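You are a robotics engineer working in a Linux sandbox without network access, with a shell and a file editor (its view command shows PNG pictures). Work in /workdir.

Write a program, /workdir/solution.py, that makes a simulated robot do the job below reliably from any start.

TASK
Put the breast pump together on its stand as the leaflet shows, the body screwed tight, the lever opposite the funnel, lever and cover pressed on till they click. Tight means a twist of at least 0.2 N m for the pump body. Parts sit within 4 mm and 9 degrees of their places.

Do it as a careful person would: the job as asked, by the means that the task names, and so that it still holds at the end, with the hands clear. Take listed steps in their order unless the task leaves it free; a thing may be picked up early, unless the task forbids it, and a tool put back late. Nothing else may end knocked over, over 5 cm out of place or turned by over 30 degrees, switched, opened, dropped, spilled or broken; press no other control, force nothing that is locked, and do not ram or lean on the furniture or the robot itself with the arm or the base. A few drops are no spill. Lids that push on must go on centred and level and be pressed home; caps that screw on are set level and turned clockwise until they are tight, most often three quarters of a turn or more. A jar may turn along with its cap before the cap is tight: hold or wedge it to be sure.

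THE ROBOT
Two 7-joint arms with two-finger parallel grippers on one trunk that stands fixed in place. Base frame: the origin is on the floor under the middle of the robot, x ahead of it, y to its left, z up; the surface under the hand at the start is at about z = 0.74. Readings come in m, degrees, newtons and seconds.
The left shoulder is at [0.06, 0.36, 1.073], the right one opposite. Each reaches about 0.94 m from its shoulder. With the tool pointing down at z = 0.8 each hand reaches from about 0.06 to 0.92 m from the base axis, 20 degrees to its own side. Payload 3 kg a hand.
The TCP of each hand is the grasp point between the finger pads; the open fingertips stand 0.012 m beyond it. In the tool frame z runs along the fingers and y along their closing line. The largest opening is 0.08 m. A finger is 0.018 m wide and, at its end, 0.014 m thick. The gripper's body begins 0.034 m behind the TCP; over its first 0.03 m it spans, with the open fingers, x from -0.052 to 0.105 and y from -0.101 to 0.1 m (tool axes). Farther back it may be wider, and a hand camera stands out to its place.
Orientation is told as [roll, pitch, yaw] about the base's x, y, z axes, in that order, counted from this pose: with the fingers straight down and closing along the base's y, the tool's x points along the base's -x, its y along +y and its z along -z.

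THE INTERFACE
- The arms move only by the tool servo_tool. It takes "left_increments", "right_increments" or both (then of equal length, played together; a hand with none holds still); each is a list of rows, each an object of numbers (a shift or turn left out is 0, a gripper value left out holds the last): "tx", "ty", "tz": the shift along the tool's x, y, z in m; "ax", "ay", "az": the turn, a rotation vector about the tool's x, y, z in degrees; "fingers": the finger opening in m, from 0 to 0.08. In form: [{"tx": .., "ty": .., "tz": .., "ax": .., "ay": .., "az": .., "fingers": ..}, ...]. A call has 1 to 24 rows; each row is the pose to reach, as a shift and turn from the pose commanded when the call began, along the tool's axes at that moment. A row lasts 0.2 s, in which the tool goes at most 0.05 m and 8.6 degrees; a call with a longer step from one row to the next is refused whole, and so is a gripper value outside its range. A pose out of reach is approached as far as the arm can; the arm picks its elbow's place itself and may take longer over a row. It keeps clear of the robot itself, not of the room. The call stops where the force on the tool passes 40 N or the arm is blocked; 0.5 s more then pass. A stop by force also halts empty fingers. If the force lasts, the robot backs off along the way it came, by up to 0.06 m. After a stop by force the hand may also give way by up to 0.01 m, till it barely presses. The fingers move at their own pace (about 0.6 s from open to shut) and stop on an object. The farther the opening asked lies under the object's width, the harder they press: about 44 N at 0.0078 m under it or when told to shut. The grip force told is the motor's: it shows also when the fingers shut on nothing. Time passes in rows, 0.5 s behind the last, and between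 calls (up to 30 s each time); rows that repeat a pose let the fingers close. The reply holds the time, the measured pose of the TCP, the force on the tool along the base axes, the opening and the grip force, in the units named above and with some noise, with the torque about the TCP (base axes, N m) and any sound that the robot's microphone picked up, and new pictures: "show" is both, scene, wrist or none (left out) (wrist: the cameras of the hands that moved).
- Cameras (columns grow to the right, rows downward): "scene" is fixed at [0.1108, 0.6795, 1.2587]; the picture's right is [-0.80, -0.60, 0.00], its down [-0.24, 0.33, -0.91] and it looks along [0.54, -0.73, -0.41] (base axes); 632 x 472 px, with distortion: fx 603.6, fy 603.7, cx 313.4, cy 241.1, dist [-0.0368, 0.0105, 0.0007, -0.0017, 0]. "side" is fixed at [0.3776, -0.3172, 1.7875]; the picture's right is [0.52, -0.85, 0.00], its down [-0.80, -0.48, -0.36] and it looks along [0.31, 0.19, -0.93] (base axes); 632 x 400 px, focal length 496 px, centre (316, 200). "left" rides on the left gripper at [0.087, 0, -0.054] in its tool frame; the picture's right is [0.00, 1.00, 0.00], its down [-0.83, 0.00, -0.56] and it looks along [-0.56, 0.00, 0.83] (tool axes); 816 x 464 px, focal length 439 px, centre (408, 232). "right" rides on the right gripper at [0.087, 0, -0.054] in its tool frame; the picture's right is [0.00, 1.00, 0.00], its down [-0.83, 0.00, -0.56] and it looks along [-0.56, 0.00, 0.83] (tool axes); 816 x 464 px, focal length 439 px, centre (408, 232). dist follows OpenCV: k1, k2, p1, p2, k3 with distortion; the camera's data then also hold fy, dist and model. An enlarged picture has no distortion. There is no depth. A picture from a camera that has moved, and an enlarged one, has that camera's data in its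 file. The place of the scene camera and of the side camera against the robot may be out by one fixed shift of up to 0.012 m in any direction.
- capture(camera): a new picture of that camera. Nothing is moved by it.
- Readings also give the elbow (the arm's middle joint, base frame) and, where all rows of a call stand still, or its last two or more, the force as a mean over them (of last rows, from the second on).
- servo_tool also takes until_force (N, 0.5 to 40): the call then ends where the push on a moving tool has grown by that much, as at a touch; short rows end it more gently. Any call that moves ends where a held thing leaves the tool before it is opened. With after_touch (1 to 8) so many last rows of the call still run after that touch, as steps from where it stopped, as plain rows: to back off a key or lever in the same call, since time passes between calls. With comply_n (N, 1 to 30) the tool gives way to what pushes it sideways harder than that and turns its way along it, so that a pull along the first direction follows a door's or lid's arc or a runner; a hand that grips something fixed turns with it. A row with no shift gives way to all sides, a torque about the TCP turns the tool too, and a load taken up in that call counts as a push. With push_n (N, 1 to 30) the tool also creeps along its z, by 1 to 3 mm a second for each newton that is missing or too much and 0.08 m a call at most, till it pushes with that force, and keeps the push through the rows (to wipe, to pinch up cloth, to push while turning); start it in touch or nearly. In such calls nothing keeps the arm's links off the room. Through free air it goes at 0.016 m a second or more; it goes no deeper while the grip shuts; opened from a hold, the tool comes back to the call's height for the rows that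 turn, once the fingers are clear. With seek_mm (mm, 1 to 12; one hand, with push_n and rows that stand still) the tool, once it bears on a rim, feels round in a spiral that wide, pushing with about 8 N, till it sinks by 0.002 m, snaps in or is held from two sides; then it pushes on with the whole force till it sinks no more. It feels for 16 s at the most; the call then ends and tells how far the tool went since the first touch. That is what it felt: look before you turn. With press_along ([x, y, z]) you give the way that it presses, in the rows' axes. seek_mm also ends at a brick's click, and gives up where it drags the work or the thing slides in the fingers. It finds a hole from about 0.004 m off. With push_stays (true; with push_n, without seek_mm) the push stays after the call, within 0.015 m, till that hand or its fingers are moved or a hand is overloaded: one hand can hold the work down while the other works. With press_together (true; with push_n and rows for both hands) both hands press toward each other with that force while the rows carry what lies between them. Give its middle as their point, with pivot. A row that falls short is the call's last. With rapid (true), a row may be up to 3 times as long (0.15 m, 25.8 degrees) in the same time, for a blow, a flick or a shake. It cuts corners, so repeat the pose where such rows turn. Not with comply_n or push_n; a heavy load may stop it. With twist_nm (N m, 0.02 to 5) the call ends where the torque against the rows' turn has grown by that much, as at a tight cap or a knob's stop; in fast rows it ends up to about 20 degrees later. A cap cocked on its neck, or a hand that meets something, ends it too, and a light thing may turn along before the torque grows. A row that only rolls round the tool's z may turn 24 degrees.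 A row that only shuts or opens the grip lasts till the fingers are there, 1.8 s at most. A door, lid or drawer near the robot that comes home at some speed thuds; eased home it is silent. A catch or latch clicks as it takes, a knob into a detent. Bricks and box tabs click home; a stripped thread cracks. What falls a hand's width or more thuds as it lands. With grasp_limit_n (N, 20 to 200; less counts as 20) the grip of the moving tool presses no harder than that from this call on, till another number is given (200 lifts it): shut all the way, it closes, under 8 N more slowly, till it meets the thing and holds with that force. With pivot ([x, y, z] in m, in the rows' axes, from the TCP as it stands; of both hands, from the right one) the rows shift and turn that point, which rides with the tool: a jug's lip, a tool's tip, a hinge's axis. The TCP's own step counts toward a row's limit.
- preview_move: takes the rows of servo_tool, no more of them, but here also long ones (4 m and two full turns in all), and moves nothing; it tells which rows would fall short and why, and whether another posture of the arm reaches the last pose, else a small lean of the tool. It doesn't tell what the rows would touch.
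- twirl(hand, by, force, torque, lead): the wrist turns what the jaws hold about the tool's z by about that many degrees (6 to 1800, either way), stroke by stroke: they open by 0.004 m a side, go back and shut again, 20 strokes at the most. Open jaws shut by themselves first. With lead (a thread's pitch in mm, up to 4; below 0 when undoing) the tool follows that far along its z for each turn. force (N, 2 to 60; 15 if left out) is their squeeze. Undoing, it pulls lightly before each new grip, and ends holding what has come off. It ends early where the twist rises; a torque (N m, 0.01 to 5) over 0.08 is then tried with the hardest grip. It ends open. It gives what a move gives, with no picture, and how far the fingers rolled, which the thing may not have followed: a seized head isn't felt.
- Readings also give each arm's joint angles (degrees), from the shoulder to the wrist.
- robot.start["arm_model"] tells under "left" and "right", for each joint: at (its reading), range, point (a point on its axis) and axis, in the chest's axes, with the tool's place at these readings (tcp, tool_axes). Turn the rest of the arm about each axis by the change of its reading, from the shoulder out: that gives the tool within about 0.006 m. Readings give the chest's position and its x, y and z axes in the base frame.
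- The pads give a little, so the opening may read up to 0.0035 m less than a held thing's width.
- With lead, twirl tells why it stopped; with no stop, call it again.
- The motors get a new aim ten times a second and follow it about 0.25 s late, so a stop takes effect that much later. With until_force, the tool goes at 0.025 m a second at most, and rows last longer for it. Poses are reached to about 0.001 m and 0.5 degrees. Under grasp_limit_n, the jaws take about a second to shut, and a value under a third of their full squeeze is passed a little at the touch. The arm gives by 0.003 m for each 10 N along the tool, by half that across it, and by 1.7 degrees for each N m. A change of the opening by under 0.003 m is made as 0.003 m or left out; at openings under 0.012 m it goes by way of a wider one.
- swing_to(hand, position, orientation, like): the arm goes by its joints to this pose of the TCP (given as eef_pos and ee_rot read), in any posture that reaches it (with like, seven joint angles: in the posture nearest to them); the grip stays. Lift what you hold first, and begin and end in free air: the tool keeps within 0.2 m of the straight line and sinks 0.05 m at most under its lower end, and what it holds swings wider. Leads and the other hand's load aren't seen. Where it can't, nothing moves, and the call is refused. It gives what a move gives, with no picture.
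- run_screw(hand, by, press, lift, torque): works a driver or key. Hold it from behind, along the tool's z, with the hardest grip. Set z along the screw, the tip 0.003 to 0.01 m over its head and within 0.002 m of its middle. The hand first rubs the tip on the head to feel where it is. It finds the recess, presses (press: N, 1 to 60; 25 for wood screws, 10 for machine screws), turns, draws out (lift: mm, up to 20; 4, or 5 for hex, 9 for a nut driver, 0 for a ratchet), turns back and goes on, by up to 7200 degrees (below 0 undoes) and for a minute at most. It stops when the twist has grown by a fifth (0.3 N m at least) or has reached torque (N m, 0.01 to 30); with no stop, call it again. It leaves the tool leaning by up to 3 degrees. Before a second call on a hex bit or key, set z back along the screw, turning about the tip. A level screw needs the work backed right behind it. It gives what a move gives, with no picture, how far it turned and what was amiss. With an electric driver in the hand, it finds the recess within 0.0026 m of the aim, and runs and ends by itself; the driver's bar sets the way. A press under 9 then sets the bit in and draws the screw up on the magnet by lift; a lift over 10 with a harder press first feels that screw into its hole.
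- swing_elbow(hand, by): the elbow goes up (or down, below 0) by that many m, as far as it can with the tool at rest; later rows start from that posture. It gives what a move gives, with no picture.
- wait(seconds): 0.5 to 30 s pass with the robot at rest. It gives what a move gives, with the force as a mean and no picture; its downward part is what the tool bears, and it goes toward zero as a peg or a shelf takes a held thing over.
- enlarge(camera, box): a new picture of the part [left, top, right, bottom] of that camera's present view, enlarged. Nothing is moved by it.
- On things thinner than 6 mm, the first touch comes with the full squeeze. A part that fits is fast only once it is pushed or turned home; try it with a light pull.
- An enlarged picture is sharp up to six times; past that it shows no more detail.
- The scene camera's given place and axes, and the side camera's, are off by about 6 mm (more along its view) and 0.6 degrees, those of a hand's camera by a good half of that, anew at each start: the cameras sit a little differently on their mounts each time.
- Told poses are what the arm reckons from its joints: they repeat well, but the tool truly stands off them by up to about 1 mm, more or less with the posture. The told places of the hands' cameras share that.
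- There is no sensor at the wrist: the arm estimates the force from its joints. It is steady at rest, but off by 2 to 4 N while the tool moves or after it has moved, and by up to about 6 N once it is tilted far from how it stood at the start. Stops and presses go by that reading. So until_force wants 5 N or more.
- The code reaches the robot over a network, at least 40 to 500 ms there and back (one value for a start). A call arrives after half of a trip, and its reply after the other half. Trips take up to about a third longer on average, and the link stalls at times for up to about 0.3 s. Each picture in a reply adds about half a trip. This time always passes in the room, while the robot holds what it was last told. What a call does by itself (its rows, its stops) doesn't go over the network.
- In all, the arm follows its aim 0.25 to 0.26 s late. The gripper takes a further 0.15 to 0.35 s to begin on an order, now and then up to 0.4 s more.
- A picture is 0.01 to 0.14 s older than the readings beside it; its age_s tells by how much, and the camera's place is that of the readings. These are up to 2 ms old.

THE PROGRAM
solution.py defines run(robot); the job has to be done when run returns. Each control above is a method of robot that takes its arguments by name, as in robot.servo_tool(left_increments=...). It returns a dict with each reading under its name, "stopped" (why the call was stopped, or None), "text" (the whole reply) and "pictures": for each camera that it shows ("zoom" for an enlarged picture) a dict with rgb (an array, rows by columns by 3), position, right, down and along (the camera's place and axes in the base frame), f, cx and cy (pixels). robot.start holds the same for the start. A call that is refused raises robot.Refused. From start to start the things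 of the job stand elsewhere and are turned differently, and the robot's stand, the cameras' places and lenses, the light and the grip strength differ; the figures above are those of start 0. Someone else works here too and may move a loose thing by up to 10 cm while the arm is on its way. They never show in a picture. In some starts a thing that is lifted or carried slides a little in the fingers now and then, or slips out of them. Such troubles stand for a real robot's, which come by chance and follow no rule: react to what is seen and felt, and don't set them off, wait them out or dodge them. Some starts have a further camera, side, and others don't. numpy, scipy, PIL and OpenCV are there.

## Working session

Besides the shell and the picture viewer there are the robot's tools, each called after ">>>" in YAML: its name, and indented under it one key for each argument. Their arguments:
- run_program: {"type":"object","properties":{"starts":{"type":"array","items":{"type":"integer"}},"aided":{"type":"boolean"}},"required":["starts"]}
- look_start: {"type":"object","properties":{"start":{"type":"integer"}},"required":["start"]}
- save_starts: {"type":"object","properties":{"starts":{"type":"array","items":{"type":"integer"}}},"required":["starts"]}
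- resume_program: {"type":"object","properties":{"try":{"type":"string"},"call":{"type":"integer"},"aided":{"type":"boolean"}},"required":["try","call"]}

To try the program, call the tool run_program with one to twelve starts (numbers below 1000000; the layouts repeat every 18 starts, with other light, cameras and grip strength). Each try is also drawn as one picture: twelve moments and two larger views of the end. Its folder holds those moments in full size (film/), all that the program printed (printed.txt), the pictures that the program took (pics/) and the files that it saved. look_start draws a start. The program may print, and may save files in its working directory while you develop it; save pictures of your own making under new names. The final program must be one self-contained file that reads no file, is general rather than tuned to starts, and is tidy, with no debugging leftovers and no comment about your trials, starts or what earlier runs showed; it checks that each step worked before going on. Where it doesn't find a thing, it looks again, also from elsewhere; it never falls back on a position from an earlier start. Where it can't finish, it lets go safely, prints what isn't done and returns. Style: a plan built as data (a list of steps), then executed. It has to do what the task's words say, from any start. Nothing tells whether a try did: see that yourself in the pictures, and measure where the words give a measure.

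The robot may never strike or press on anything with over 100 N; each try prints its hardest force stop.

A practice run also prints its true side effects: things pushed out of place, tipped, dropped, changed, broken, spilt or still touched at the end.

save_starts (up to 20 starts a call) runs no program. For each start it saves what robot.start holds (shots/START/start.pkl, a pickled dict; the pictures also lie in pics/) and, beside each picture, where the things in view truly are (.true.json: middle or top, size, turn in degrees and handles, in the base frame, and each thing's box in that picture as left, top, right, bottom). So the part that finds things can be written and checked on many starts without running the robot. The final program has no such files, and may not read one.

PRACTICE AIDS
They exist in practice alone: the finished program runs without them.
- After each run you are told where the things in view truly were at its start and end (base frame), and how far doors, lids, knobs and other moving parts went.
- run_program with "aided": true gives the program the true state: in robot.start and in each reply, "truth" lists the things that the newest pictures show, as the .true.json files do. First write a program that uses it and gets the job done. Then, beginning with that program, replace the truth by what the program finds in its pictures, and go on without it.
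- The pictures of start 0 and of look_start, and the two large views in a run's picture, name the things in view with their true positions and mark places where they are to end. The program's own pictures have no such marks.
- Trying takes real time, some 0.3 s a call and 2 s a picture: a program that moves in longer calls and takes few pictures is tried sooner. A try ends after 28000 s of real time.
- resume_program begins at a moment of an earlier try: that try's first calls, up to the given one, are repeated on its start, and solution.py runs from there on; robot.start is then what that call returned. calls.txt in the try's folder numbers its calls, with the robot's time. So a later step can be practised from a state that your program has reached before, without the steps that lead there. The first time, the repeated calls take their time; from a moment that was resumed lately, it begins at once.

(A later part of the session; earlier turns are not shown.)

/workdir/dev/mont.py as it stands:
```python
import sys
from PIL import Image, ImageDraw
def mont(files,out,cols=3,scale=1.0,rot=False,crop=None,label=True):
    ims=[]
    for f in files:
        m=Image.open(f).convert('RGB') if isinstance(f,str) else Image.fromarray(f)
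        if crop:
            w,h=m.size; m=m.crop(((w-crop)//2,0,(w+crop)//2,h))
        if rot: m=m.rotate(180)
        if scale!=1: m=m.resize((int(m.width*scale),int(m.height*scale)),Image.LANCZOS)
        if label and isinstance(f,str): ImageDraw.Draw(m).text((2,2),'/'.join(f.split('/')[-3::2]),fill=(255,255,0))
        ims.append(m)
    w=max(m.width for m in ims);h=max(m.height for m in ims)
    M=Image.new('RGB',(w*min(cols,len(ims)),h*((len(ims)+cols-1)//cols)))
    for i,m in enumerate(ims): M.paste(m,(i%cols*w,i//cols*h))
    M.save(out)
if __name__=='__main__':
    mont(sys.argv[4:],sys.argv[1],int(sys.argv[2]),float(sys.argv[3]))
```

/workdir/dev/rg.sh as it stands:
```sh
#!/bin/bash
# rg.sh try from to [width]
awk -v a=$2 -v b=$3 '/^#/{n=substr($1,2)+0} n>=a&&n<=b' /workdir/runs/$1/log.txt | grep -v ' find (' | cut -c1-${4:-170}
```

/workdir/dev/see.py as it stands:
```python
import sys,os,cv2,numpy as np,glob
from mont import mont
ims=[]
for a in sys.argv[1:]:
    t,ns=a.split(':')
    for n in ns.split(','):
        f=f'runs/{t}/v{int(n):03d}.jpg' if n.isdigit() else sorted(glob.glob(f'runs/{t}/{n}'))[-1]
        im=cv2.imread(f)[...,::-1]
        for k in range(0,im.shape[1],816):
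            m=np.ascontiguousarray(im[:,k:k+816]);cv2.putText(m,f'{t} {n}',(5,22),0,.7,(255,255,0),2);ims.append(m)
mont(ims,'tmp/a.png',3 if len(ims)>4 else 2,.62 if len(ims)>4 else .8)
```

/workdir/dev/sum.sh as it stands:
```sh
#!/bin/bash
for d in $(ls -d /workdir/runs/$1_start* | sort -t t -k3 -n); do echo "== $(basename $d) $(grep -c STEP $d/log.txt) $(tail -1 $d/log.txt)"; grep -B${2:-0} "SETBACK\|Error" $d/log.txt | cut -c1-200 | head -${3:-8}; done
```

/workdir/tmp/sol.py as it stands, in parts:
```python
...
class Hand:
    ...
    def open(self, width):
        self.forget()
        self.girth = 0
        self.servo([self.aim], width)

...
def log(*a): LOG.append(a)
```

>>> run_program:
  starts: [67,68,69,70,71,72,73,74,75,76,77,78]
  aided: true

```text
start 67: the program ran to its end; ended at 423 s after 300 calls; force stops 0; side effects: none; picture: runs/044_start67/film.png
truly, at the start (base frame, m): pump stand middle [0.673, 0.064, 0.763], turned -180.0 degrees; collecting bottle middle [0.544, -0.076, 0.787], turned 177.0 degrees; pump valve middle [0.636, 0.248, 0.752], turned 60.0 degrees; pump diaphragm middle [0.585, 0.182, 0.752], turned -89.0 degrees; pump stem middle [0.525, 0.081, 0.763], turned 100.0 degrees; pump funnel middle [0.816, 0.578, 0.769], turned 112.0 degrees; funnel cushion middle [0.439, 0.194, 0.762], turned 49.0 degrees; pump body middle [0.748, 0.273, 0.76], turned -11.0 degrees; pump lever middle [0.713, -0.171, 0.76], turned 4.0 degrees; funnel cover middle [0.759, 0.474, 0.752], turned -120.0 degrees; lever post middle [0.69, -0.07, 0.787], turned -90.0 degrees; funnel block middle [0.61, 0.475, 0.751], turned -90.0 degrees; leaflet middle [0.93, 0.247, 0.873], turned -94.0 degrees
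truly, at the end (base frame, m): pump stand middle [0.38, 0.001, 0.763], turned 158.0 degrees; collecting bottle middle [0.38, 0.002, 0.799], turned -50.0 degrees; pump valve middle [0.38, 0.001, 0.846], turned 111.0 degrees; pump diaphragm middle [0.585, 0.182, 0.752], turned -89.0 degrees; pump stem middle [0.525, 0.081, 0.763], turned 100.0 degrees; pump funnel middle [0.816, 0.578, 0.769], turned 112.0 degrees; funnel cushion middle [0.439, 0.194, 0.762], turned 49.0 degrees; pump body middle [0.363, -0.004, 0.873], turned 20.0 degrees; pump lever middle [0.713, -0.171, 0.76], turned 4.0 degrees; funnel cover middle [0.759, 0.474, 0.752], turned -120.0 degrees; lever post middle [0.69, -0.07, 0.787], turned -90.0 degrees
[]

start 68: the program ran to its end; ended at 450 s after 354 calls; force stops 0; side effects: none; picture: runs/044_start68/film.png
truly, at the start (base frame, m): pump stand middle [0.748, -0.083, 0.763], turned 104.0 degrees; collecting bottle middle [0.58, -0.013, 0.787], turned -83.0 degrees; pump valve middle [0.792, 0.046, 0.752], turned -7.0 degrees; pump diaphragm middle [0.453, 0.004, 0.752], turned 3.0 degrees; pump stem middle [0.452, -0.138, 0.763], turned -9.0 degrees; pump funnel middle [0.455, 0.38, 0.769], turned 1.0 degrees; funnel cushion middle [0.412, 0.132, 0.762], turned -56.0 degrees; pump body middle [0.617, 0.114, 0.76], turned 30.0 degrees; pump lever middle [0.881, -0.258, 0.761], turned 166.0 degrees; funnel cover middle [0.758, 0.294, 0.752], turned -48.0 degrees; lever post middle [0.69, -0.27, 0.787], turned -90.0 degrees; funnel block middle [0.61, 0.275, 0.751], turned -90.0 degrees
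truly, at the end (base frame, m): pump stand middle [0.58, -0.149, 0.763], turned 97.0 degrees; collecting bottle middle [0.581, -0.149, 0.799], turned 101.0 degrees; pump valve middle [0.58, -0.15, 0.846], turned 138.0 degrees; pump diaphragm middle [0.453, 0.004, 0.752], turned 3.0 degrees; pump stem middle [0.452, -0.138, 0.763], turned -9.0 degrees; pump funnel middle [0.455, 0.38, 0.769], turned 1.0 degrees; funnel cushion middle [0.412, 0.132, 0.762], turned -56.0 degrees; pump body middle [0.584, -0.131, 0.873], turned -100.0 degrees; pump lever middle [0.881, -0.258, 0.761], turned 166.0 degrees; funnel cover middle [0.758, 0.294, 0.752], turned -48.0 degrees; lever post middle [0.69, -0.27, 0.787], turned -90.0 degrees
[]

start 69: the program ran to its end; ended at 471 s after 316 calls; force stops 0; side effects: none; picture: runs/044_start69/film.png
truly, at the start (base frame, m): pump stand middle [0.687, -0.054, 0.763], turned -152.0 degrees; collecting bottle middle [0.5, -0.259, 0.787], turned 24.0 degrees; pump valve middle [0.506, -0.08, 0.752], turned 74.0 degrees; pump diaphragm middle [0.462, -0.014, 0.752], turned 25.0 degrees; pump stem middle [0.692, -0.179, 0.763], turned -75.0 degrees; pump funnel middle [0.488, 0.101, 0.769], turned 149.0 degrees; funnel cushion middle [0.71, 0.205, 0.762], turned -59.0 degrees; pump body middle [0.737, 0.096, 0.76], turned 101.0 degrees; pump lever middle [0.827, -0.339, 0.761], turned 137.0 degrees; funnel cover middle [0.773, 0.335, 0.752], turned -59.0 degrees; funnel block middle [0.61, 0.225, 0.751], turned -90.0 degrees; lever post middle [0.69, -0.32, 0.787], turned -90.0 degrees; leaflet middle [0.947, 0.023, 0.873], turned -91.0 degrees
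truly, at the end (base frame, m): pump stand middle [0.624, -0.024, 0.763], turned -152.0 degrees; collecting bottle middle [0.623, -0.023, 0.799], turned 145.0 degrees; pump valve middle [0.623, -0.023, 0.846], turned -158.0 degrees; pump diaphragm middle [0.462, -0.014, 0.752], turned 25.0 degrees; pump stem middle [0.692, -0.179, 0.763], turned -75.0 degrees; pump funnel middle [0.488, 0.101, 0.769], turned 149.0 degrees; funnel cushion middle [0.71, 0.205, 0.762], turned -59.0 degrees; pump body middle [0.606, -0.029, 0.873], turned 20.0 degrees; pump lever middle [0.827, -0.339, 0.761], turned 137.0 degrees; funnel cover middle [0.773, 0.335, 0.752], turned -59.0 degrees; funnel block middle [0.61, 0.225, 0.751], turned -90.0 degrees; leaflet middle [0.947, 0.023, 0.873], turned -91.0 degrees; lever post middle [0.69, -0.32, 0.787], turned -90.0 degrees
Setback: the right hand met something on its way to a part
[]

start 70: the program ran to its end; ended at 503 s after 342 calls; force stops 0; side effects: none; picture: runs/044_start70/film.png
truly, at the start (base frame, m): pump stand middle [0.761, -0.072, 0.763], turned 145.0 degrees; collecting bottle middle [0.614, -0.285, 0.787], turned 13.0 degrees; pump valve middle [0.623, 0.033, 0.752], turned -104.0 degrees; pump diaphragm middle [0.487, -0.072, 0.752], turned -18.0 degrees; pump stem middle [0.604, -0.128, 0.763], turned -83.0 degrees; pump funnel middle [0.528, 0.09, 0.769], turned 100.0 degrees; funnel cushion middle [0.562, 0.191, 0.762], turned 152.0 degrees; pump body middle [0.861, 0.343, 0.76], turned 162.0 degrees; pump lever middle [0.741, -0.374, 0.761], turned -7.0 degrees; funnel cover middle [0.799, 0.095, 0.752], turned -49.0 degrees; lever post middle [0.74, -0.27, 0.787], turned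 -90.0 degrees; funnel block middle [0.66, 0.275, 0.751], turned -90.0 degrees
truly, at the end (base frame, m): pump stand middle [0.412, 0.03, 0.763], turned -177.0 degrees; collecting bottle middle [0.411, 0.03, 0.799], turned 146.0 degrees; pump valve middle [0.411, 0.03, 0.846], turned -27.0 degrees; pump diaphragm middle [0.487, -0.072, 0.752], turned -18.0 degrees; pump stem middle [0.604, -0.128, 0.763], turned -83.0 degrees; pump funnel middle [0.528, 0.09, 0.769], turned 100.0 degrees; funnel cushion middle [0.562, 0.191, 0.762], turned 152.0 degrees; pump body middle [0.396, 0.02, 0.873], turned 35.0 degrees; pump lever middle [0.741, -0.374, 0.761], turned -7.0 degrees; funnel cover middle [0.799, 0.095, 0.752], turned -49.0 degrees; funnel block middle [0.66, 0.275, 0.751], turned -90.0 degrees
Setback: the stand isn't where it was
[]

start 71: the program ran to its end; ended at 599 s after 366 calls; force stops 0; side effects: none; picture: runs/044_start71/film.png
truly, at the start (base frame, m): pump stand middle [0.629, 0.116, 0.763], turned 104.0 degrees; collecting bottle middle [0.64, -0.012, 0.787], turned 143.0 degrees; pump valve middle [0.506, 0.024, 0.752], turned 88.0 degrees; pump diaphragm middle [0.766, 0.0, 0.752], turned -116.0 degrees; pump stem middle [0.614, -0.104, 0.763], turned -114.0 degrees; pump funnel middle [0.512, 0.413, 0.769], turned -135.0 degrees; funnel cushion middle [0.625, 0.231, 0.762], turned 11.0 degrees; pump body middle [0.777, 0.271, 0.76], turned -41.0 degrees; pump lever middle [0.804, -0.127, 0.761], turned -95.0 degrees; funnel cover middle [0.783, 0.432, 0.752], turned -159.0 degrees; lever post middle [0.69, -0.17, 0.787], turned -90.0 degrees; funnel block middle [0.61, 0.375, 0.751], turned -90.0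 degrees
truly, at the end (base frame, m): pump stand middle [0.451, -0.139, 0.763], turned 77.0 degrees; collecting bottle middle [0.452, -0.139, 0.799], turned -136.0 degrees; pump valve middle [0.452, -0.139, 0.846], turned 168.0 degrees; pump diaphragm middle [0.766, 0.0, 0.752], turned -116.0 degrees; pump stem middle [0.614, -0.104, 0.763], turned -114.0 degrees; pump funnel middle [0.512, 0.413, 0.769], turned -135.0 degrees; funnel cushion middle [0.625, 0.231, 0.762], turned 11.0 degrees; pump body middle [0.434, -0.141, 0.873], turned 5.0 degrees; pump lever middle [0.804, -0.127, 0.761], turned -95.0 degrees; funnel cover middle [0.783, 0.432, 0.752], turned -159.0 degrees; lever post middle [0.69, -0.17, 0.787], turned -90.0 degrees
Setback: the left hand didn't get hold of a part
[]

start 72: the program ran to its end; ended at 473 s after 287 calls; force stops 0; side effects: none; picture: runs/044_start72/film.png
truly, at the start (base frame, m): pump stand middle [0.569, -0.15, 0.763], turned 167.0 degrees; collecting bottle middle [0.724, 0.051, 0.787], turned 54.0 degrees; pump valve middle [0.85, -0.23, 0.752], turned 178.0 degrees; pump diaphragm middle [0.608, -0.032, 0.752], turned 180.0 degrees; pump stem middle [0.672, -0.267, 0.763], turned -176.0 degrees; pump funnel middle [0.78, 0.315, 0.769], turned -69.0 degrees; funnel cushion middle [0.727, 0.204, 0.762], turned 60.0 degrees; pump body middle [0.748, -0.177, 0.76], turned -119.0 degrees; pump lever middle [0.849, -0.37, 0.761], turned -96.0 degrees; funnel cover middle [0.508, 0.129, 0.752], turned -120.0 degrees; lever post middle [0.69, -0.37, 0.787], turned -90.0 degrees; funnel block middle [0.61, 0.175, 0.751], turned -90.0 degrees
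truly, at the end (base frame, m): pump stand middle [0.44, -0.037, 0.763], turned 137.0 degrees; collecting bottle middle [0.44, -0.038, 0.799], turned -49.0 degrees; pump valve middle [0.441, -0.038, 0.846], turned -175.0 degrees; pump diaphragm middle [0.608, -0.032, 0.752], turned 180.0 degrees; pump stem middle [0.672, -0.267, 0.763], turned -176.0 degrees; pump funnel middle [0.78, 0.315, 0.769], turned -69.0 degrees; funnel cushion middle [0.727, 0.204, 0.762], turned 60.0 degrees; pump body middle [0.423, -0.044, 0.873], turned 20.0 degrees; pump lever middle [0.849, -0.37, 0.761], turned -96.0 degrees; funnel cover middle [0.508, 0.129, 0.752], turned -120.0 degrees; funnel block middle [0.61, 0.175, 0.751], turned -90.0 degrees
[]

start 73: the program ran to its end; ended at 470 s after 288 calls; force stops 0; side effects: none; picture: runs/044_start73/film.png
truly, at the start (base frame, m): pump stand middle [0.657, 0.158, 0.763], turned -88.0 degrees; collecting bottle middle [0.507, 0.123, 0.787], turned -21.0 degrees; pump valve middle [0.807, 0.15, 0.752], turned 40.0 degrees; pump diaphragm middle [0.655, 0.035, 0.752], turned -60.0 degrees; pump stem middle [0.555, 0.003, 0.763], turned 177.0 degrees; pump funnel middle [0.529, 0.221, 0.769], turned -48.0 degrees; funnel cushion middle [0.419, 0.23, 0.762], turned 173.0 degrees; pump body middle [0.782, -0.024, 0.76], turned -94.0 degrees; pump lever middle [0.711, -0.214, 0.764], turned 139.0 degrees; funnel cover middle [0.75, 0.462, 0.752], turned 76.0 degrees; lever post middle [0.646, -0.173, 0.787], turned -52.0 degrees; funnel block middle [0.61, 0.375, 0.751], turned -90.0 degrees
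truly, at the end (base frame, m): pump stand middle [0.421, -0.087, 0.763], turned -148.0 degrees; collecting bottle middle [0.42, -0.087, 0.799], turned -150.0 degrees; pump valve middle [0.42, -0.087, 0.846], turned -155.0 degrees; pump diaphragm middle [0.655, 0.035, 0.752], turned -60.0 degrees; pump stem middle [0.555, 0.003, 0.763], turned 177.0 degrees; pump funnel middle [0.529, 0.221, 0.769], turned -48.0 degrees; funnel cushion middle [0.419, 0.23, 0.762], turned 173.0 degrees; pump body middle [0.402, -0.088, 0.873], turned 5.0 degrees; pump lever middle [0.711, -0.214, 0.764], turned 139.0 degrees; funnel cover middle [0.75, 0.462, 0.752], turned 76.0 degrees; lever post middle [0.646, -0.173, 0.787], turned -52.0 degrees
[]

start 74: the program ran to its end; ended at 713 s after 466 calls; force stops 0; side effects: none; picture: runs/044_start74/film.png
truly, at the start (base frame, m): pump stand middle [0.492, 0.101, 0.763], turned 111.0 degrees; collecting bottle middle [0.644, 0.15, 0.787], turned 149.0 degrees; pump valve middle [0.728, 0.253, 0.752], turned -12.0 degrees; pump diaphragm middle [0.499, -0.082, 0.752], turned 104.0 degrees; pump stem middle [0.584, -0.123, 0.763], turned -49.0 degrees; pump funnel middle [0.42, 0.238, 0.769], turned 3.0 degrees; funnel cushion middle [0.709, 0.364, 0.762], turned 21.0 degrees; pump body middle [0.504, 0.385, 0.76], turned -93.0 degrees; pump lever middle [0.729, -0.025, 0.761], turned 77.0 degrees; funnel cover middle [0.774, 0.116, 0.752], turned 98.0 degrees; lever post middle [0.69, -0.22, 0.787], turned -90.0 degrees; funnel block middle [0.61, 0.325, 0.751], turned -90.0 degrees
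truly, at the end (base frame, m): pump stand middle [0.493, 0.101, 0.763], turned 111.0 degrees; collecting bottle middle [0.493, 0.101, 0.799], turned 128.0 degrees; pump valve middle [0.493, 0.101, 0.846], turned -74.0 degrees; pump diaphragm middle [0.499, -0.082, 0.752], turned 104.0 degrees; pump stem middle [0.584, -0.123, 0.763], turned -49.0 degrees; pump funnel middle [0.42, 0.238, 0.769], turned 3.0 degrees; funnel cushion middle [0.709, 0.364, 0.762], turned 21.0 degrees; pump body middle [0.507, 0.113, 0.873], turned -140.0 degrees; pump lever middle [0.729, -0.025, 0.761], turned 77.0 degrees; funnel cover middle [0.774, 0.116, 0.752], turned 98.0 degrees; funnel block middle [0.61, 0.325, 0.751], turned -90.0 degrees; lever post middle [0.69, -0.22, 0.787], turned -90.0 degrees
Setback: the pump isn't where it was
Setback: the pump isn't where it was
[]

start 75: the program ran to its end; ended at 414 s after 290 calls; force stops 0; side effects: none; picture: runs/044_start75/film.png
truly, at the start (base frame, m): pump stand middle [0.714, 0.13, 0.763], turned 4.0 degrees; collecting bottle middle [0.75, -0.027, 0.787], turned 36.0 degrees; pump valve middle [0.548, 0.036, 0.752], turned 42.0 degrees; pump diaphragm middle [0.845, 0.08, 0.752], turned -118.0 degrees; pump stem middle [0.832, -0.061, 0.763], turned 165.0 degrees; pump funnel middle [0.581, 0.276, 0.769], turned 79.0 degrees; funnel cushion middle [0.555, 0.159, 0.762], turned -86.0 degrees; pump body middle [0.784, 0.286, 0.76], turned 146.0 degrees; pump lever middle [0.759, -0.154, 0.761], turned 80.0 degrees; funnel cover middle [0.815, 0.458, 0.752], turned -52.0 degrees; lever post middle [0.747, -0.243, 0.787], turned -85.0 degrees; funnel block middle [0.66, 0.325, 0.751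], turned -90.0 degrees
truly, at the end (base frame, m): pump stand middle [0.53, -0.13, 0.763], turned -26.0 degrees; collecting bottle middle [0.529, -0.13, 0.799], turned 132.0 degrees; pump valve middle [0.529, -0.13, 0.846], turned 116.0 degrees; pump diaphragm middle [0.845, 0.08, 0.752], turned -118.0 degrees; pump stem middle [0.832, -0.061, 0.763], turned 165.0 degrees; pump funnel middle [0.581, 0.276, 0.769], turned 79.0 degrees; funnel cushion middle [0.555, 0.159, 0.762], turned -86.0 degrees; pump body middle [0.511, -0.131, 0.873], turned 5.0 degrees; pump lever middle [0.759, -0.154, 0.761], turned 80.0 degrees; funnel cover middle [0.815, 0.458, 0.752], turned -52.0 degrees; lever post middle [0.747, -0.243, 0.787], turned -85.0 degrees
[]

start 76: the program ran to its end; ended at 404 s after 292 calls; force stops 0; side effects: none; picture: runs/044_start76/film.png
truly, at the start (base frame, m): pump stand middle [0.7, 0.1, 0.763], turned -90.0 degrees; collecting bottle middle [0.804, -0.067, 0.787], turned -112.0 degrees; pump valve middle [0.598, 0.014, 0.752], turned -170.0 degrees; pump diaphragm middle [0.693, -0.046, 0.752], turned -139.0 degrees; pump stem middle [0.521, -0.101, 0.763], turned -27.0 degrees; pump funnel middle [0.512, 0.175, 0.769], turned 134.0 degrees; funnel cushion middle [0.825, 0.099, 0.762], turned 129.0 degrees; pump body middle [0.812, 0.292, 0.76], turned -10.0 degrees; pump lever middle [0.49, -0.001, 0.761], turned -116.0 degrees; funnel cover middle [0.811, 0.413, 0.752], turned 79.0 degrees; funnel block middle [0.66, 0.325, 0.751], turned -90.0 degrees; lever post middle [0.74, -0.22, 0.787], turned -90.0 degrees
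truly, at the end (base frame, m): pump stand middle [0.609, 0.121, 0.763], turned -112.0 degrees; collecting bottle middle [0.609, 0.12, 0.799], turned 96.0 degrees; pump valve middle [0.609, 0.12, 0.846], turned -7.0 degrees; pump diaphragm middle [0.693, -0.046, 0.752], turned -139.0 degrees; pump stem middle [0.521, -0.101, 0.763], turned -27.0 degrees; pump funnel middle [0.512, 0.175, 0.769], turned 134.0 degrees; funnel cushion middle [0.825, 0.099, 0.762], turned 129.0 degrees; pump body middle [0.592, 0.114, 0.873], turned 20.0 degrees; pump lever middle [0.49, -0.001, 0.761], turned -116.0 degrees; funnel cover middle [0.811, 0.413, 0.752], turned 79.0 degrees; funnel block middle [0.66, 0.325, 0.751], turned -90.0 degrees; leaflet middle [0.992, 0.088, 0.873], turned -91.0 degrees; lever post middle [0.74, -0.22, 0.787], turned -90.0 degrees
[]

start 77: the program ran to its end; ended at 445 s after 290 calls; force stops 0; side effects: none; picture: runs/044_start77/film.png
truly, at the start (base frame, m): pump stand middle [0.651, 0.118, 0.763], turned -178.0 degrees; collecting bottle middle [0.637, -0.084, 0.787], turned 168.0 degrees; pump valve middle [0.547, -0.072, 0.752], turned 38.0 degrees; pump diaphragm middle [0.768, 0.046, 0.752], turned 73.0 degrees; pump stem middle [0.516, -0.207, 0.763], turned 116.0 degrees; pump funnel middle [0.488, 0.334, 0.769], turned 124.0 degrees; funnel cushion middle [0.768, 0.123, 0.762], turned -79.0 degrees; pump body middle [0.522, 0.122, 0.76], turned 119.0 degrees; pump lever middle [0.809, -0.235, 0.761], turned -42.0 degrees; funnel cover middle [0.667, 0.482, 0.752], turned 62.0 degrees; lever post middle [0.69, -0.22, 0.787], turned -90.0 degrees; funnel block middle [0.61, 0.325, 0.751], turned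 -90.0 degrees
truly, at the end (base frame, m): pump stand middle [0.39, -0.02, 0.763], turned 144.0 degrees; collecting bottle middle [0.391, -0.02, 0.799], turned 88.0 degrees; pump valve middle [0.391, -0.02, 0.846], turned -88.0 degrees; pump diaphragm middle [0.768, 0.046, 0.752], turned 73.0 degrees; pump stem middle [0.516, -0.207, 0.763], turned 116.0 degrees; pump funnel middle [0.488, 0.334, 0.769], turned 124.0 degrees; funnel cushion middle [0.768, 0.123, 0.762], turned -79.0 degrees; pump body middle [0.374, -0.026, 0.873], turned 20.0 degrees; pump lever middle [0.809, -0.235, 0.761], turned -42.0 degrees; funnel cover middle [0.667, 0.482, 0.752], turned 62.0 degrees; lever post middle [0.69, -0.22, 0.787], turned -90.0 degrees
[]

start 78: the program ran to its end; ended at 442 s after 297 calls; force stops 0; side effects: none; picture: runs/044_start78/film.png
truly, at the start (base frame, m): pump stand middle [0.729, 0.176, 0.763], turned 59.0 degrees; collecting bottle middle [0.546, 0.054, 0.787], turned -53.0 degrees; pump valve middle [0.552, 0.175, 0.752], turned 171.0 degrees; pump diaphragm middle [0.666, 0.055, 0.752], turned 10.0 degrees; pump stem middle [0.771, 0.004, 0.763], turned -156.0 degrees; pump funnel middle [0.653, 0.539, 0.769], turned 141.0 degrees; funnel cushion middle [0.547, 0.243, 0.762], turned -174.0 degrees; pump body middle [0.709, 0.32, 0.78], turned -76.0 degrees; pump lever middle [0.723, -0.178, 0.76], turned 54.0 degrees; funnel cover middle [0.711, 0.433, 0.752], turned -4.0 degrees; funnel block middle [0.61, 0.375, 0.751], turned -90.0 degrees; lever post middle [0.67, -0.232, 0.787], turned -63.0 degrees
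truly, at the end (base frame, m): pump stand middle [0.499, -0.12, 0.763], turned -2.0 degrees; collecting bottle middle [0.498, -0.12, 0.799], turned 38.0 degrees; pump valve middle [0.499, -0.12, 0.846], turned -107.0 degrees; pump diaphragm middle [0.666, 0.055, 0.752], turned 10.0 degrees; pump stem middle [0.771, 0.004, 0.763], turned -156.0 degrees; pump funnel middle [0.653, 0.539, 0.769], turned 141.0 degrees; funnel cushion middle [0.547, 0.243, 0.762], turned -174.0 degrees; pump body middle [0.48, -0.121, 0.873], turned 4.0 degrees; pump lever middle [0.723, -0.178, 0.76], turned 54.0 degrees; funnel cover middle [0.711, 0.433, 0.752], turned -4.0 degrees; lever post middle [0.67, -0.232, 0.787], turned -63.0 degrees; funnel block middle [0.61, 0.375, 0.751], turned -90.0 degrees
[]
```

```bash
cd /workdir && cat > dev/t35.py <<'E'
import re,glob,sys
for f in sorted(glob.glob(f'runs/{sys.argv[1]}_*/log.txt')):
    out=[];last=None
    for l in open(f):
        if ' tighten ' in l: w=l.split(); last=(w[3],float(w[4]),float(w[5]))
        elif 'TRUTH' in l and last:
            d={m[0]:(m[1].split(),float(m[2])) for m in re.findall(r'\((\w+) \[([^\]]*)\] (\S+) \S+\)',l)}
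            out.append('%d:%.2f/%s'%(last[1],last[2],'%d'%((d['body'][1]-d['bottle'][1])%360) if len(d)==2 else '?')); last=None
    print(f.split('/')[1],' '.join(out))
E
python3 dev/t35.py 044; dev/sum.sh 044 3 30
```

```text
044_start67 7:-0.10/153 15:-0.07/146 22:-0.14/138 30:-0.12/131 37:-0.12/123 45:-0.12/115 52:-0.07/108 59:-0.10/101 67:-0.07/93 74:-0.01/86 82:0.04/83 8:0.13/75 14:0.68/70 22:0.57/70 29:1.07/70
044_start68 7:0.03/39 14:0.00/32 22:0.05/24 29:0.03/17 37:0.10/10 45:-0.01/2 52:0.01/355 60:0.06/347 67:0.00/340 75:0.01/332 82:0.01/324 89:0.04/317 7:-0.07/310 14:-0.03/303 22:-0.09/295 30:-0.09/288 37:0.03/281 45:-0.01/273 52:0.06/266 59:0.06/258 67:0.04/250 74:0.08/243 82:0.10/235 89:0.09/228 7:0.01/221 14:-0.01/213 22:0.02/206 29:-0.02/198 37:-0.10/190 44:0.31/184 52:0.23/179 59:-0.04/170 67:0.04/162 73:0.69/159 81:0.70/158 88:0.67/158
044_start69 7:0.34/242 13:0.63/236 21:0.49/235 29:0.49/235
044_start70 7:0.15/254 14:-0.17/250 21:0.55/250 28:0.38/249 35:0.94/249
044_start71 7:0.01/285 14:-0.04/278 22:0.03/270 29:0.04/263 37:-0.04/255 44:0.05/248 52:-0.04/239 59:-0.02/232 67:0.04/224 75:0.01/217 80:0.13/213 7:-0.09/205 15:-0.02/198 22:-0.20/190 30:-0.03/183 37:-0.03/175 45:0.01/168 52:0.03/160 60:0.00/153 66:0.42/147 73:0.89/142 80:0.41/141
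044_start72 6:0.33/70 14:0.43/70 20:0.70/69 28:0.56/69
044_start73 6:0.48/154 14:0.73/154 21:0.72/155
044_start74 7:0.01/232 14:0.08/224 22:0.03/217 29:0.06/209 37:0.01/202 44:0.10/194 52:0.01/186 59:0.05/179 67:0.06/171 75:0.07/164 81:0.48/158 88:0.88/155 6:0.64/154 13:1.03/153 20:0.96/151 6:0.71/92 13:0.93/92 21:0.62/92 6:0.52/92 14:0.33/92 20:0.75/92 29:0.45/92 35:0.81/93
044_start75 6:0.53/237 13:0.85/236 20:1.13/234
044_start76 6:0.15/284 13:0.55/284 21:0.86/284 29:0.49/284
044_start77 5:0.97/295 14:0.69/293 20:1.21/292
044_start78 7:-0.08/4 14:-0.04/357 22:-0.01/349 30:0.07/341 37:0.42/336 43:0.82/330 52:0.24/329 58:0.60/329 65:1.00/327 73:0.81/326
== 044_start67 6 #300 422s END real 629 cpu 69.7
== 044_start68 6 #354 449s END real 729 cpu 69.6
== 044_start69 7 #316 470s END real 688 cpu 95.5
#40 42s fetch stand right 0.257 0.064 [-0 -0 38.5] [0 0 -1] (0.138 0.0916)
#44 76s inspect 0.668 [687 -53 764.6] v044.jpg
#46 79s TEXT servo_tool stopped in row 7 (right hand): the force on the tool changed by as much as was asked; the commanded pose now lies on the row's line, as far along as the tool got
#46 79s SETBACK the right hand met something on its way to a part
== 044_start70 7 #342 502s END real 698 cpu 99.9
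#40 40s spot [0.41 0.03 0.74] [0.76 -0.07 0.76]
#40 40s fetch stand right 0.653 0.064 [-0 -0 38.5] [0 0 -1] (0.413 0.311)
#44 71s inspect 0.106 [760.1 -69.9 777.9] v044.jpg
#44 71s SETBACK the stand isn't where it was
== 044_start71 7 #366 597s END real 802 cpu 83.6
#40 51s fetch stand left 0.393 0.064 [-0 0 38.5] [0 -0 -1] (0.177 0.524)
#44 85s inspect 0.731 [628.8 114.7 764.2] v044.jpg
#47 92s grip 0 64 [-0.03 0.01 0.06] 25.2
#48 94s SETBACK the left hand didn't get hold of a part
== 044_start72 6 #287 472s END real 643 cpu 85.3
== 044_start73 6 #288 468s END real 647 cpu 73
== 044_start74 8 #466 712s END real 930 cpu 119
#251 363s TRUTH (bottle [493 101 799] -159 0) (body [475 103 873] -8 0)
#258 372s watch right 0.45 [0.63 -0.04 1.07] [0 -20.8 135]
#262 376s lost 0.269 v262.jpg
#262 376s SETBACK the pump isn't where it was
--
#350 532s TRUTH (bottle [493 101 799] -101 1) (body [475 104 873] -9 1)
#357 540s watch right 0.454 [0.63 -0.04 1.07] [0 -20.8 135]
#361 544s lost 0.296 v361.jpg
#361 544s SETBACK the pump isn't where it was
== 044_start75 6 #290 414s END real 595 cpu 63.9
== 044_start76 6 #292 403s END real 625 cpu 80.9
== 044_start77 6 #290 444s END real 622 cpu 70.1
== 044_start78 6 #297 441s END real 610 cpu 61.2
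```

```bash
cd /workdir && dev/rg.sh 044_start74 175 470 220 | grep -v "push\|line up\|in hand"
```

```text
#175 255s stroke 179 [1.1 2.5 5.1] [-0.09 0.06 0.17] [11.9 8.3 18.8 136.4 -5.1 35.7 -199.9]
#183 268s glance (0.692) [-0.15 0.22 0.26] [-0.16 -0.22 0.17] [2.2 1.2 0.5] v183.jpg
#186 274s grip 49.2 50 [-0.18 -0.06 0.01] 35
#187 278s stroke 182 [0.1 2.5 4.4] [0.08 0.11 0.11] [-4.5 10 34.9 135.9 -9.9 36.5 -198.6]
#195 291s glance (0.666) [-1.08 0.4 0.14] [0.09 0.1 -0.02] [0.9 2 0.6] v195.jpg
#198 296s grip 49.2 50 [0.27 0.02 -0.53] 35.2
#199 300s stroke 123 [-0.3 2.7 5.4] [0.08 0.14 0.17] [15.2 8.4 15.5 136.2 -4.1 35.9 -145.4]
#207 313s glance (0.729) [2.3 -1 0.3] [0.62 -0.37 0.02] [-0 0 0] v207.jpg
#210 319s grip 49.2 50 [0.62 -0.42 -0.24] 34.9
#210 319s brace right 141 6 3.87 [18.3]
#215 330s grip 48.9 53 [-0.3 0.13 -0.09] 26.3
#219 335s tighten 0 7.41 0.01 0.03 -0.27 [2 0.1 0.6] 48.6
#220 335s TRUTH (bottle [492 101 799] 122 0) (body [475 103 874] -6 0)
#221 336s tighten 0 14.9 0.08 0.17 -0.27 [0.1 1.5 0.2] 48.6
#222 336s TRUTH (bottle [492 101 799] 122 0) (body [475 105 874] -14 0)
#223 338s tighten 0 22.4 0.03 0.05 -0.29 [0.9 1.3 -0.5] 48.6
#224 338s TRUTH (bottle [492 101 799] 122 0) (body [476 107 874] -21 0)
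#225 340s tighten 0 29.7 0.055 0.09 -0.3 [0.2 1.2 0.3] 48.6
#226 340s TRUTH (bottle [493 101 799] 122 0) (body [477 109 874] -29 0)
#227 341s tighten 0 37.4 0.01 0.06 -0.24 [1 1.1 0.7] 48.6
#228 341s TRUTH (bottle [492 101 799] 122 0) (body [478 111 873] -36 0)
#229 343s tighten 0 44.7 0.095 0.16 -0.31 [1.1 0.9 1.1] 48.6
#230 343s TRUTH (bottle [492 101 799] 122 0) (body [480 113 873] -44 0)
#231 344s tighten 0 52.6 0.01 0.05 -0.25 [0.1 1.5 1.7] 48.6
#232 344s TRUTH (bottle [492 101 799] 122 0) (body [481 115 873] -52 0)
#233 346s tighten 0 59.9 0.05 0.1 -0.28 [0.8 0.8 1.1] 48.6
#234 346s TRUTH (bottle [492 101 799] 122 0) (body [483 116 873] -59 0)
#235 348s tighten 0 67.5 0.055 0.09 -0.3 [-0.6 0.3 0.8] 48.6
#236 348s TRUTH (bottle [493 101 799] 122 0) (body [486 117 873] -67 0)
#237 349s tighten 0 75.1 0.07 0.09 -0.33 [0.6 1.7 0.8] 48.6
#238 349s TRUTH (bottle [493 101 799] 122 0) (body [488 118 873] -74 0)
#239 351s tighten 1 81.8 0.48 0.58 -0.66 [1.3 0.7 1.3] 50.7
#240 351s TRUTH (bottle [493 101 799] 121 0) (body [490 119 873] -81 0)
#241 352s tighten 2 88.3 0.875 0.9 -1.13 [0.9 2.7 1.3] 51.3
#242 352s TRUTH (bottle [493 101 799] 120 0) (body [491 119 873] -85 0)
#246 360s tighten 1 6.41 0.64 0.69 -0.97 [1.4 0.8 0.6] 51.9
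#247 360s TRUTH (bottle [493 101 800] -152 0) (body [475 100 874] 2 0)
#248 362s tighten 2 13.1 1.03 0.99 -1.45 [1.4 0.3 0] 51.9
#249 362s TRUTH (bottle [493 101 799] -154 0) (body [475 101 873] -1 0)
#250 363s tighten 3 20.9 0.965 0.86 -1.45 [1.1 1.4 0.2] 52.2
#251 363s TRUTH (bottle [493 101 799] -159 0) (body [475 103 873] -8 0)
#258 372s watch right 0.45 [0.63 -0.04 1.07] [0 -20.8 135]
#262 376s lost 0.269 v262.jpg
#262 376s SETBACK the pump isn't where it was
#304 429s survey leaflet(928 176 873 0) block(610 325 751 0) post(690 -220 787 0) stand(492 101 763 0) bottle(494 99 799 0) valve(495 99 845 1) body(475 104 873 0) stem(584 -123 763 0) cushion(710 364 762 0) lever(728 -2
#304 429s STEP screw body 1
#304 429s screw 5.18 right 135 0
#309 461s glance (0.735) [-1 1.7 -0.3] [0.39 0.06 -0.12] [-0 0 0] v309.jpg
#312 466s grip 49.2 50 [0.37 -0.04 0.19] 35.5
#313 471s stroke 227 [-0.9 2.3 7.2] [0.03 0.12 0.15] [-3.8 10.4 34.1 135.8 -10.1 36.1 -197.6]
#321 484s glance (0.679) [-0.09 -0.44 -0.48] [0.05 -0.04 0.1] [0 0 0] v321.jpg
#324 490s grip 49.2 50 [-0.09 -0.31 -0.38] 35.4
#325 493s stroke 124 [-0.3 2.7 5.9] [-0.03 0.22 0.04] [14.9 8.9 15.8 136 -4.4 35.8 -146]
#333 506s glance (0.724) [0.4 0.04 -0.22] [0.02 -0.05 0.13] [0 0 0] v333.jpg
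#336 512s grip 49.2 50 [0.06 -0.31 -0.12] 34.5
#336 512s brace right 141 6 3.86 [18.8]
#341 523s grip 51.9 53 [0.01 0.35 -0.21] 27.2
#345 528s tighten 1 6.32 0.71 0.76 -1.15 [-1.5 2.3 1.3] 51.9
#346 528s TRUTH (bottle [494 101 799] -94 0) (body [476 101 873] -2 0)
#347 530s tighten 2 13.5 0.93 1.03 -1.32 [-1.3 2.4 1.5] 51.9
#348 530s TRUTH (bottle [494 101 799] -94 0) (body [476 101 873] -2 0)
#349 532s tighten 3 21.1 0.62 0.72 -1.01 [-0.7 4.8 -0.1] 52.2
#350 532s TRUTH (bottle [493 101 799] -101 1) (body [475 104 873] -9 1)
#357 540s watch right 0.454 [0.63 -0.04 1.07] [0 -20.8 135]
#361 544s lost 0.296 v361.jpg
#361 544s SETBACK the pump isn't where it was
#403 599s survey leaflet(928 175 873 0) block(610 325 751 0) post(690 -220 787 0) stand(493 101 763 0) bottle(492 101 798 0) valve(492 101 845 0) body(475 104 873 0) stem(584 -124 763 0) cushion(710 364 762 0) lever(728 
#403 599s STEP screw body 2
#403 599s screw 5.8 right 120 0
#408 631s glance (0.713) [0.06 0.14 -0.54] [-0.05 -0.2 0.14] [0.37 0.89 0.18] v408.jpg
#411 636s grip 49.2 50 [0.24 0.21 -0.36] 34.8
#412 638s stroke 4.45 [0.4 2.2 4.4] [-0.11 -0.02 0.08] [17 8.6 13.7 136.2 -3.9 35.5 19.1]
#419 644s glance (0.732) [1.26 -0.33 -0.29] [0.01 0.2 0.06] [0 0 0] v419.jpg
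#422 650s grip 49.2 50 [0.18 -0.38 0.31] 34.5
#422 650s brace right 132 12 3.64 [29]
#427 662s grip 52.2 53 [0.53 0.29 -0.29] 27.4
#431 667s tighten 1 6.35 0.515 0.64 -0.98 [2.1 0.5 1.4] 52.2
#432 667s TRUTH (bottle [494 101 799] -113 0) (body [476 107 873] -21 0)
#433 668s tighten 0 14.5 0.325 0.49 -0.75 [0.3 2.4 1.1] 51
#434 668s TRUTH (bottle [492 101 799] -121 0) (body [477 110 873] -29 0)
#435 670s tighten 1 20.7 0.75 0.93 -1.16 [1.4 3.6 2] 50.7
#436 670s TRUTH (bottle [492 102 799] -125 0) (body [477 111 873] -33 0)
#437 672s tighten 2 29 0.445 0.59 -0.89 [2.4 0.7 1.7] 50.7
#438 672s TRUTH (bottle [492 102 799] -125 0) (body [477 112 873] -33 0)
#439 673s tighten 3 35.8 0.81 0.99 -1.22 [1.7 2.5 1.5] 51.3
#440 673s TRUTH (bottle [493 102 799] -129 0) (body [478 113 873] -36 0)
#447 682s watch right 0.363 [0.59 -0.07 1.07] [0 -20.8 120]
#451 686s review body 0.654 (0.335) [-0.03 0.02 0.27] 1 v451.jpg
#452 686s TRUTH (bottle [493 101 799] -130 0) (body [478 113 873] -38 0)
#452 686s STEP face body 0
#452 686s face 3.29 left 40 142
#457 700s glance (0.717) [-0.1 0.24 -0.26] [-0.31 -0.12 -0.02] [-0 0 0] v457.jpg
#460 706s grip 49.2 50 [0.18 0.27 -0.26] 34.9
#461 708s stroke 102 [1.6 0.4 1] [0.08 0 0.04] [4.2 9.1 26.3 136.3 -6.8 35.8 -104.4]
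#465 712s glance (0.714) [-0.09 -0.08 -0.4] [-0.14 -0.04 0.06] [0 0 0] v465.jpg
#466 712s TRUTH (bottle [493 101 799] 128 0) (body [507 113 873] -140 0)
#466 712s END real 930 cpu 119
```

```bash
cd /workdir && cat > dev/t35.py <<'E'
import re,glob,sys
for f in sorted(glob.glob(f'runs/{sys.argv[1]}_*/log.txt')):
    out=[];last=None
    for l in open(f):
        w=l.split()
        if ' tighten ' in l: last=(w[3],float(w[4]),float(w[5]),w[-1])
        elif len(w)>3 and w[2]=='stroke': out.append('S%s(%s)'%(w[3],w[9][:-1]))
        elif len(w)>3 and w[2]=='screw': out.append('least %s'%w[-1])
        elif 'TRUTH' in l:
            d={m[0]:(m[1].split(),float(m[2])) for m in re.findall(r'\((\w+) \[([^\]]*)\] (\S+) \S+\)',l)}
            r='%d,z%s'%((d['body'][1]-d['bottle'][1])%360,d['body'][0][2][1:]) if 'body' in d and 'bottle' in d else '?'
            if last: out.append('%.2f/%s/w%s'%(last[2],r,last[3])); last=None
            elif r!='?' and float(d['body'][0][2])>850: out.append('<%s b%d>'%(r,d['bottle'][1]))
    print(f.split('/')[1],' '.join(out)); print()
E
python3 dev/t35.py 044
```

```text
044_start67 <91,z79 b-151> least 626 S193(-0.1) S181(-0.13) S179(-0.05) S137(-0.12) -0.10/153,z74/w49.2 -0.07/146,z73/w49.2 -0.14/138,z73/w49.2 -0.12/131,z73/w49.2 -0.12/123,z73/w49.2 -0.12/115,z73/w49.2 -0.07/108,z73/w49.2 -0.10/101,z73/w49.2 -0.07/93,z73/w49.2 -0.01/86,z73/w49.2 0.04/83,z73/w49 0.13/75,z73/w49 0.68/70,z73/w50.8 0.57/70,z73/w51.3 1.07/70,z73/w51.5 <70,z73 b-118> S-68.1(0) <70,z73 b-50>

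044_start68 <185,z79 b-80> least 668 S195(0.01) S181(0.02) S180(0.09) S164(0.09) 0.03/39,z75/w51.9 0.00/32,z75/w51.9 0.05/24,z75/w51.9 0.03/17,z75/w51.9 0.10/10,z75/w51.9 -0.01/2,z75/w51.9 0.01/355,z75/w51.9 0.06/347,z75/w51.9 0.00/340,z75/w51.9 0.01/332,z75/w51.9 0.01/324,z75/w51.9 0.04/317,z74/w51.9 -0.07/310,z75/w49.1 -0.03/303,z75/w49.1 -0.09/295,z75/w49.1 -0.09/288,z75/w49.1 0.03/281,z75/w49.1 -0.01/273,z75/w49.1 0.06/266,z75/w49.1 0.06/258,z75/w49.1 0.04/250,z75/w49.1 0.08/243,z75/w49.1 0.10/235,z75/w49.1 0.09/228,z75/w49.1 0.01/221,z76/w51.7 -0.01/213,z76/w51.7 0.02/206,z76/w51.7 -0.02/198,z76/w51.7 -0.10/190,z76/w51.7 0.31/184,z75/w51.7 0.23/179,z75/w50.1 -0.04/170,z76/w49.3 0.04/162,z75/w49.1 0.69/159,z75/w50.8 0.70/158,z75/w51.2 0.67/158,z76/w51.2 <159,z73 b-132> S127(0.04) <159,z73 b101>

044_start69 <246,z79 b39> least 633 S186(-0.03) S181(-0.02) S180(-0.06) S180(0.07) S180(0.09) S7.24(0.09) 0.34/242,z73/w52.2 0.63/236,z73/w52.2 0.49/235,z73/w52.2 0.49/235,z73/w50.9 <234,z73 b-174> S40.2(0.11) <235,z73 b145>

044_start70 <267,z79 b50> least 675 S204(0.04) S181(0.11) S181(0.17) S180(-0.12) S50.7(-0.03) 0.15/254,z73/w49.9 -0.17/250,z73/w51.3 0.55/250,z73/w50.8 0.38/249,z74/w50.8 0.94/249,z74/w51 <249,z73 b-34> S-180(0.03) <249,z73 b146>

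044_start71 <149,z79 b128> least 636 S174(0.1) S180(0.25) S180(0.27) S133(0.24) 0.01/285,z74/w51.2 -0.04/278,z74/w51.2 0.03/270,z74/w51.2 0.04/263,z74/w51.2 -0.04/255,z74/w51.2 0.05/248,z74/w51.2 -0.04/239,z74/w51.2 -0.02/232,z74/w51.2 0.04/224,z74/w51.2 0.01/217,z74/w51.2 0.13/213,z74/w51.2 -0.09/205,z75/w52.1 -0.02/198,z75/w52.1 -0.20/190,z75/w52.1 -0.03/183,z75/w52.1 -0.03/175,z75/w52.1 0.01/168,z75/w52.1 0.03/160,z75/w52.1 0.00/153,z75/w52.1 0.42/147,z75/w52.1 0.89/142,z74/w52.1 0.41/141,z74/w52.1 <141,z73 b118> S-106(0.27) <141,z73 b-136>

044_start72 <85,z79 b50> least 648 S206(-0.03) S180(-0.12) S181(0.07) S180(-0.01) S154(-0.22) 0.33/70,z73/w51.7 0.43/70,z73/w50.8 0.70/69,z73/w51.5 0.56/69,z73/w51.5 <69,z73 b-136> S-87.1(0.01) <69,z73 b-49>

044_start73 <181,z79 b-43> least 555 S214(-0.1) S180(-0.11) S181(-0.12) S179(-0.1) S150(0.02) 0.48/154,z73/w51.7 0.73/154,z73/w50.9 0.72/155,z73/w50.9 <154,z73 b144> S-66.6(-0.06) <155,z73 b-150>

044_start74 <167,z79 b148> least 556 S191(0.07) S179(0.17) S182(0.11) S123(0.17) 0.01/232,z74/w48.6 0.08/224,z74/w48.6 0.03/217,z74/w48.6 0.06/209,z74/w48.6 0.01/202,z73/w48.6 0.10/194,z73/w48.6 0.01/186,z73/w48.6 0.05/179,z73/w48.6 0.06/171,z73/w48.6 0.07/164,z73/w48.6 0.48/158,z73/w50.7 0.88/155,z73/w51.3 0.64/154,z74/w51.9 1.03/153,z73/w51.9 0.96/151,z73/w52.2 least 0 S227(0.15) S124(0.04) 0.71/92,z73/w51.9 0.93/92,z73/w51.9 0.62/92,z73/w52.2 least 0 S4.45(0.08) 0.52/92,z73/w52.2 0.33/92,z73/w51 0.75/92,z73/w50.7 0.45/92,z73/w50.7 0.81/93,z73/w51.3 <92,z73 b-130> S102(0.04) <92,z73 b128>

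044_start75 <249,z79 b28> least 638 S184(0.06) S180(0.11) S180(0.11) S180(-0.02) S181(-0.05) 0.53/237,z73/w50.8 0.85/236,z73/w50.8 1.13/234,z73/w50.8 <233,z73 b-148> S79.7(0.04) <233,z73 b132>

044_start76 <314,z79 b-74> least 680 S286(0.13) S182(0.15) S180(0.14) S180(0.17) S177(0.07) 0.15/284,z73/w51.4 0.55/284,z73/w50.9 0.86/284,z73/w51.6 0.49/284,z73/w51.6 <284,z73 b13> S-83.3(0.13) <284,z73 b96>

044_start77 <309,z79 b-177> least 595 S205(-0.22) S182(-0.06) S180(-0.07) S180(-0.09) S89.7(-0.16) 0.97/295,z73/w51 0.69/293,z73/w51 1.21/292,z73/w51 <292,z73 b74> S-13.8(-0.06) <292,z73 b88>

044_start78 <337,z79 b-67> least 635 S172(-0.02) S182(-0.01) S181(0.09) S179(0.05) S181(-0.05) S4.59(0.02) -0.08/4,z74/w52.4 -0.04/357,z74/w52.4 -0.01/349,z74/w52.4 0.07/341,z73/w52.4 0.42/336,z73/w52.4 0.82/330,z73/w52.4 0.24/329,z73/w51.2 0.60/329,z73/w50.8 1.00/327,z73/w51.2 0.81/326,z73/w51.2 <326,z73 b61> S21.9(-0.06) <326,z73 b38>
```

```bash
cd /workdir && rm -f tmp/a.png && python3 dev/see.py 044_start74:262,451 && grep -h " review body" runs/044_*/log.txt | cut -c1-120
```

```text
#174 229s review body 0.635 (0.537) [-0.83 0.41 0.95] 0.999 v174.jpg
#284 392s review body 0.679 (0.367) [0.12 0.33 0.84] 0.998 v284.jpg
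#184 238s review body 0.678 (0.592) [-0.67 0.13 0.4] 1 v184.jpg
#338 421s review body 0.72 (0.43) [0.1 0.49 0.92] 1 v338.jpg
#205 294s review body 0.662 (0.691) [-1 1 2] 0.999 v205.jpg
#301 451s review body 0.671 (0.539) [-0.1 0.13 0.18] 0.999 v301.jpg
#223 299s review body 0.661 (0.641) [-0.35 0.24 0.68] 1 v223.jpg
#326 475s review body 0.65 (0.337) [0.49 0.15 0.84] 1 v326.jpg
#226 370s review body 0.693 (0.628) [-1.09 0.37 1.02] 0.997 v226.jpg
#351 570s review body 0.678 (0.598) [-0.3 0.22 1.29] 1 v351.jpg
#176 274s review body 0.644 (0.759) [-1.22 0.03 0.57] 1 v176.jpg
#272 446s review body 0.654 (0.554) [-0.16 0.37 0.33] 0.996 v272.jpg
#178 271s review body 0.694 (0.512) [-1.5 0.8 2.2] 1 v178.jpg
#272 437s review body 0.667 (0.425) [-0.68 0.43 0.47] 0.991 v272.jpg
#153 211s review body 0.666 (0.72) [-1.19 0.12 0.22] 1 v153.jpg
#451 686s review body 0.654 (0.335) [-0.03 0.02 0.27] 1 v451.jpg
#181 241s review body 0.665 (0.711) [-1.13 0.47 1.3] 1 v181.jpg
#275 393s review body 0.714 (0.462) [-0.13 0.1 0.15] 1 v275.jpg
#180 230s review body 0.652 (0.662) [-0.9 1.1 2.2] 1 v180.jpg
#277 385s review body 0.691 (0.567) [-0.05 0.27 0.72] 1 v277.jpg
#180 262s review body 0.681 (0.644) [-1.26 0.36 1.12] 1 v180.jpg
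#274 415s review body 0.701 (0.431) [0.22 0.82 0.75] 1 v274.jpg
#162 222s review body 0.683 (0.522) [-1.21 1.24 0.73] 0.999 v162.jpg
#281 411s review body 0.708 (0.461) [0.2 0.5 1.9] 1 v281.jpg
```

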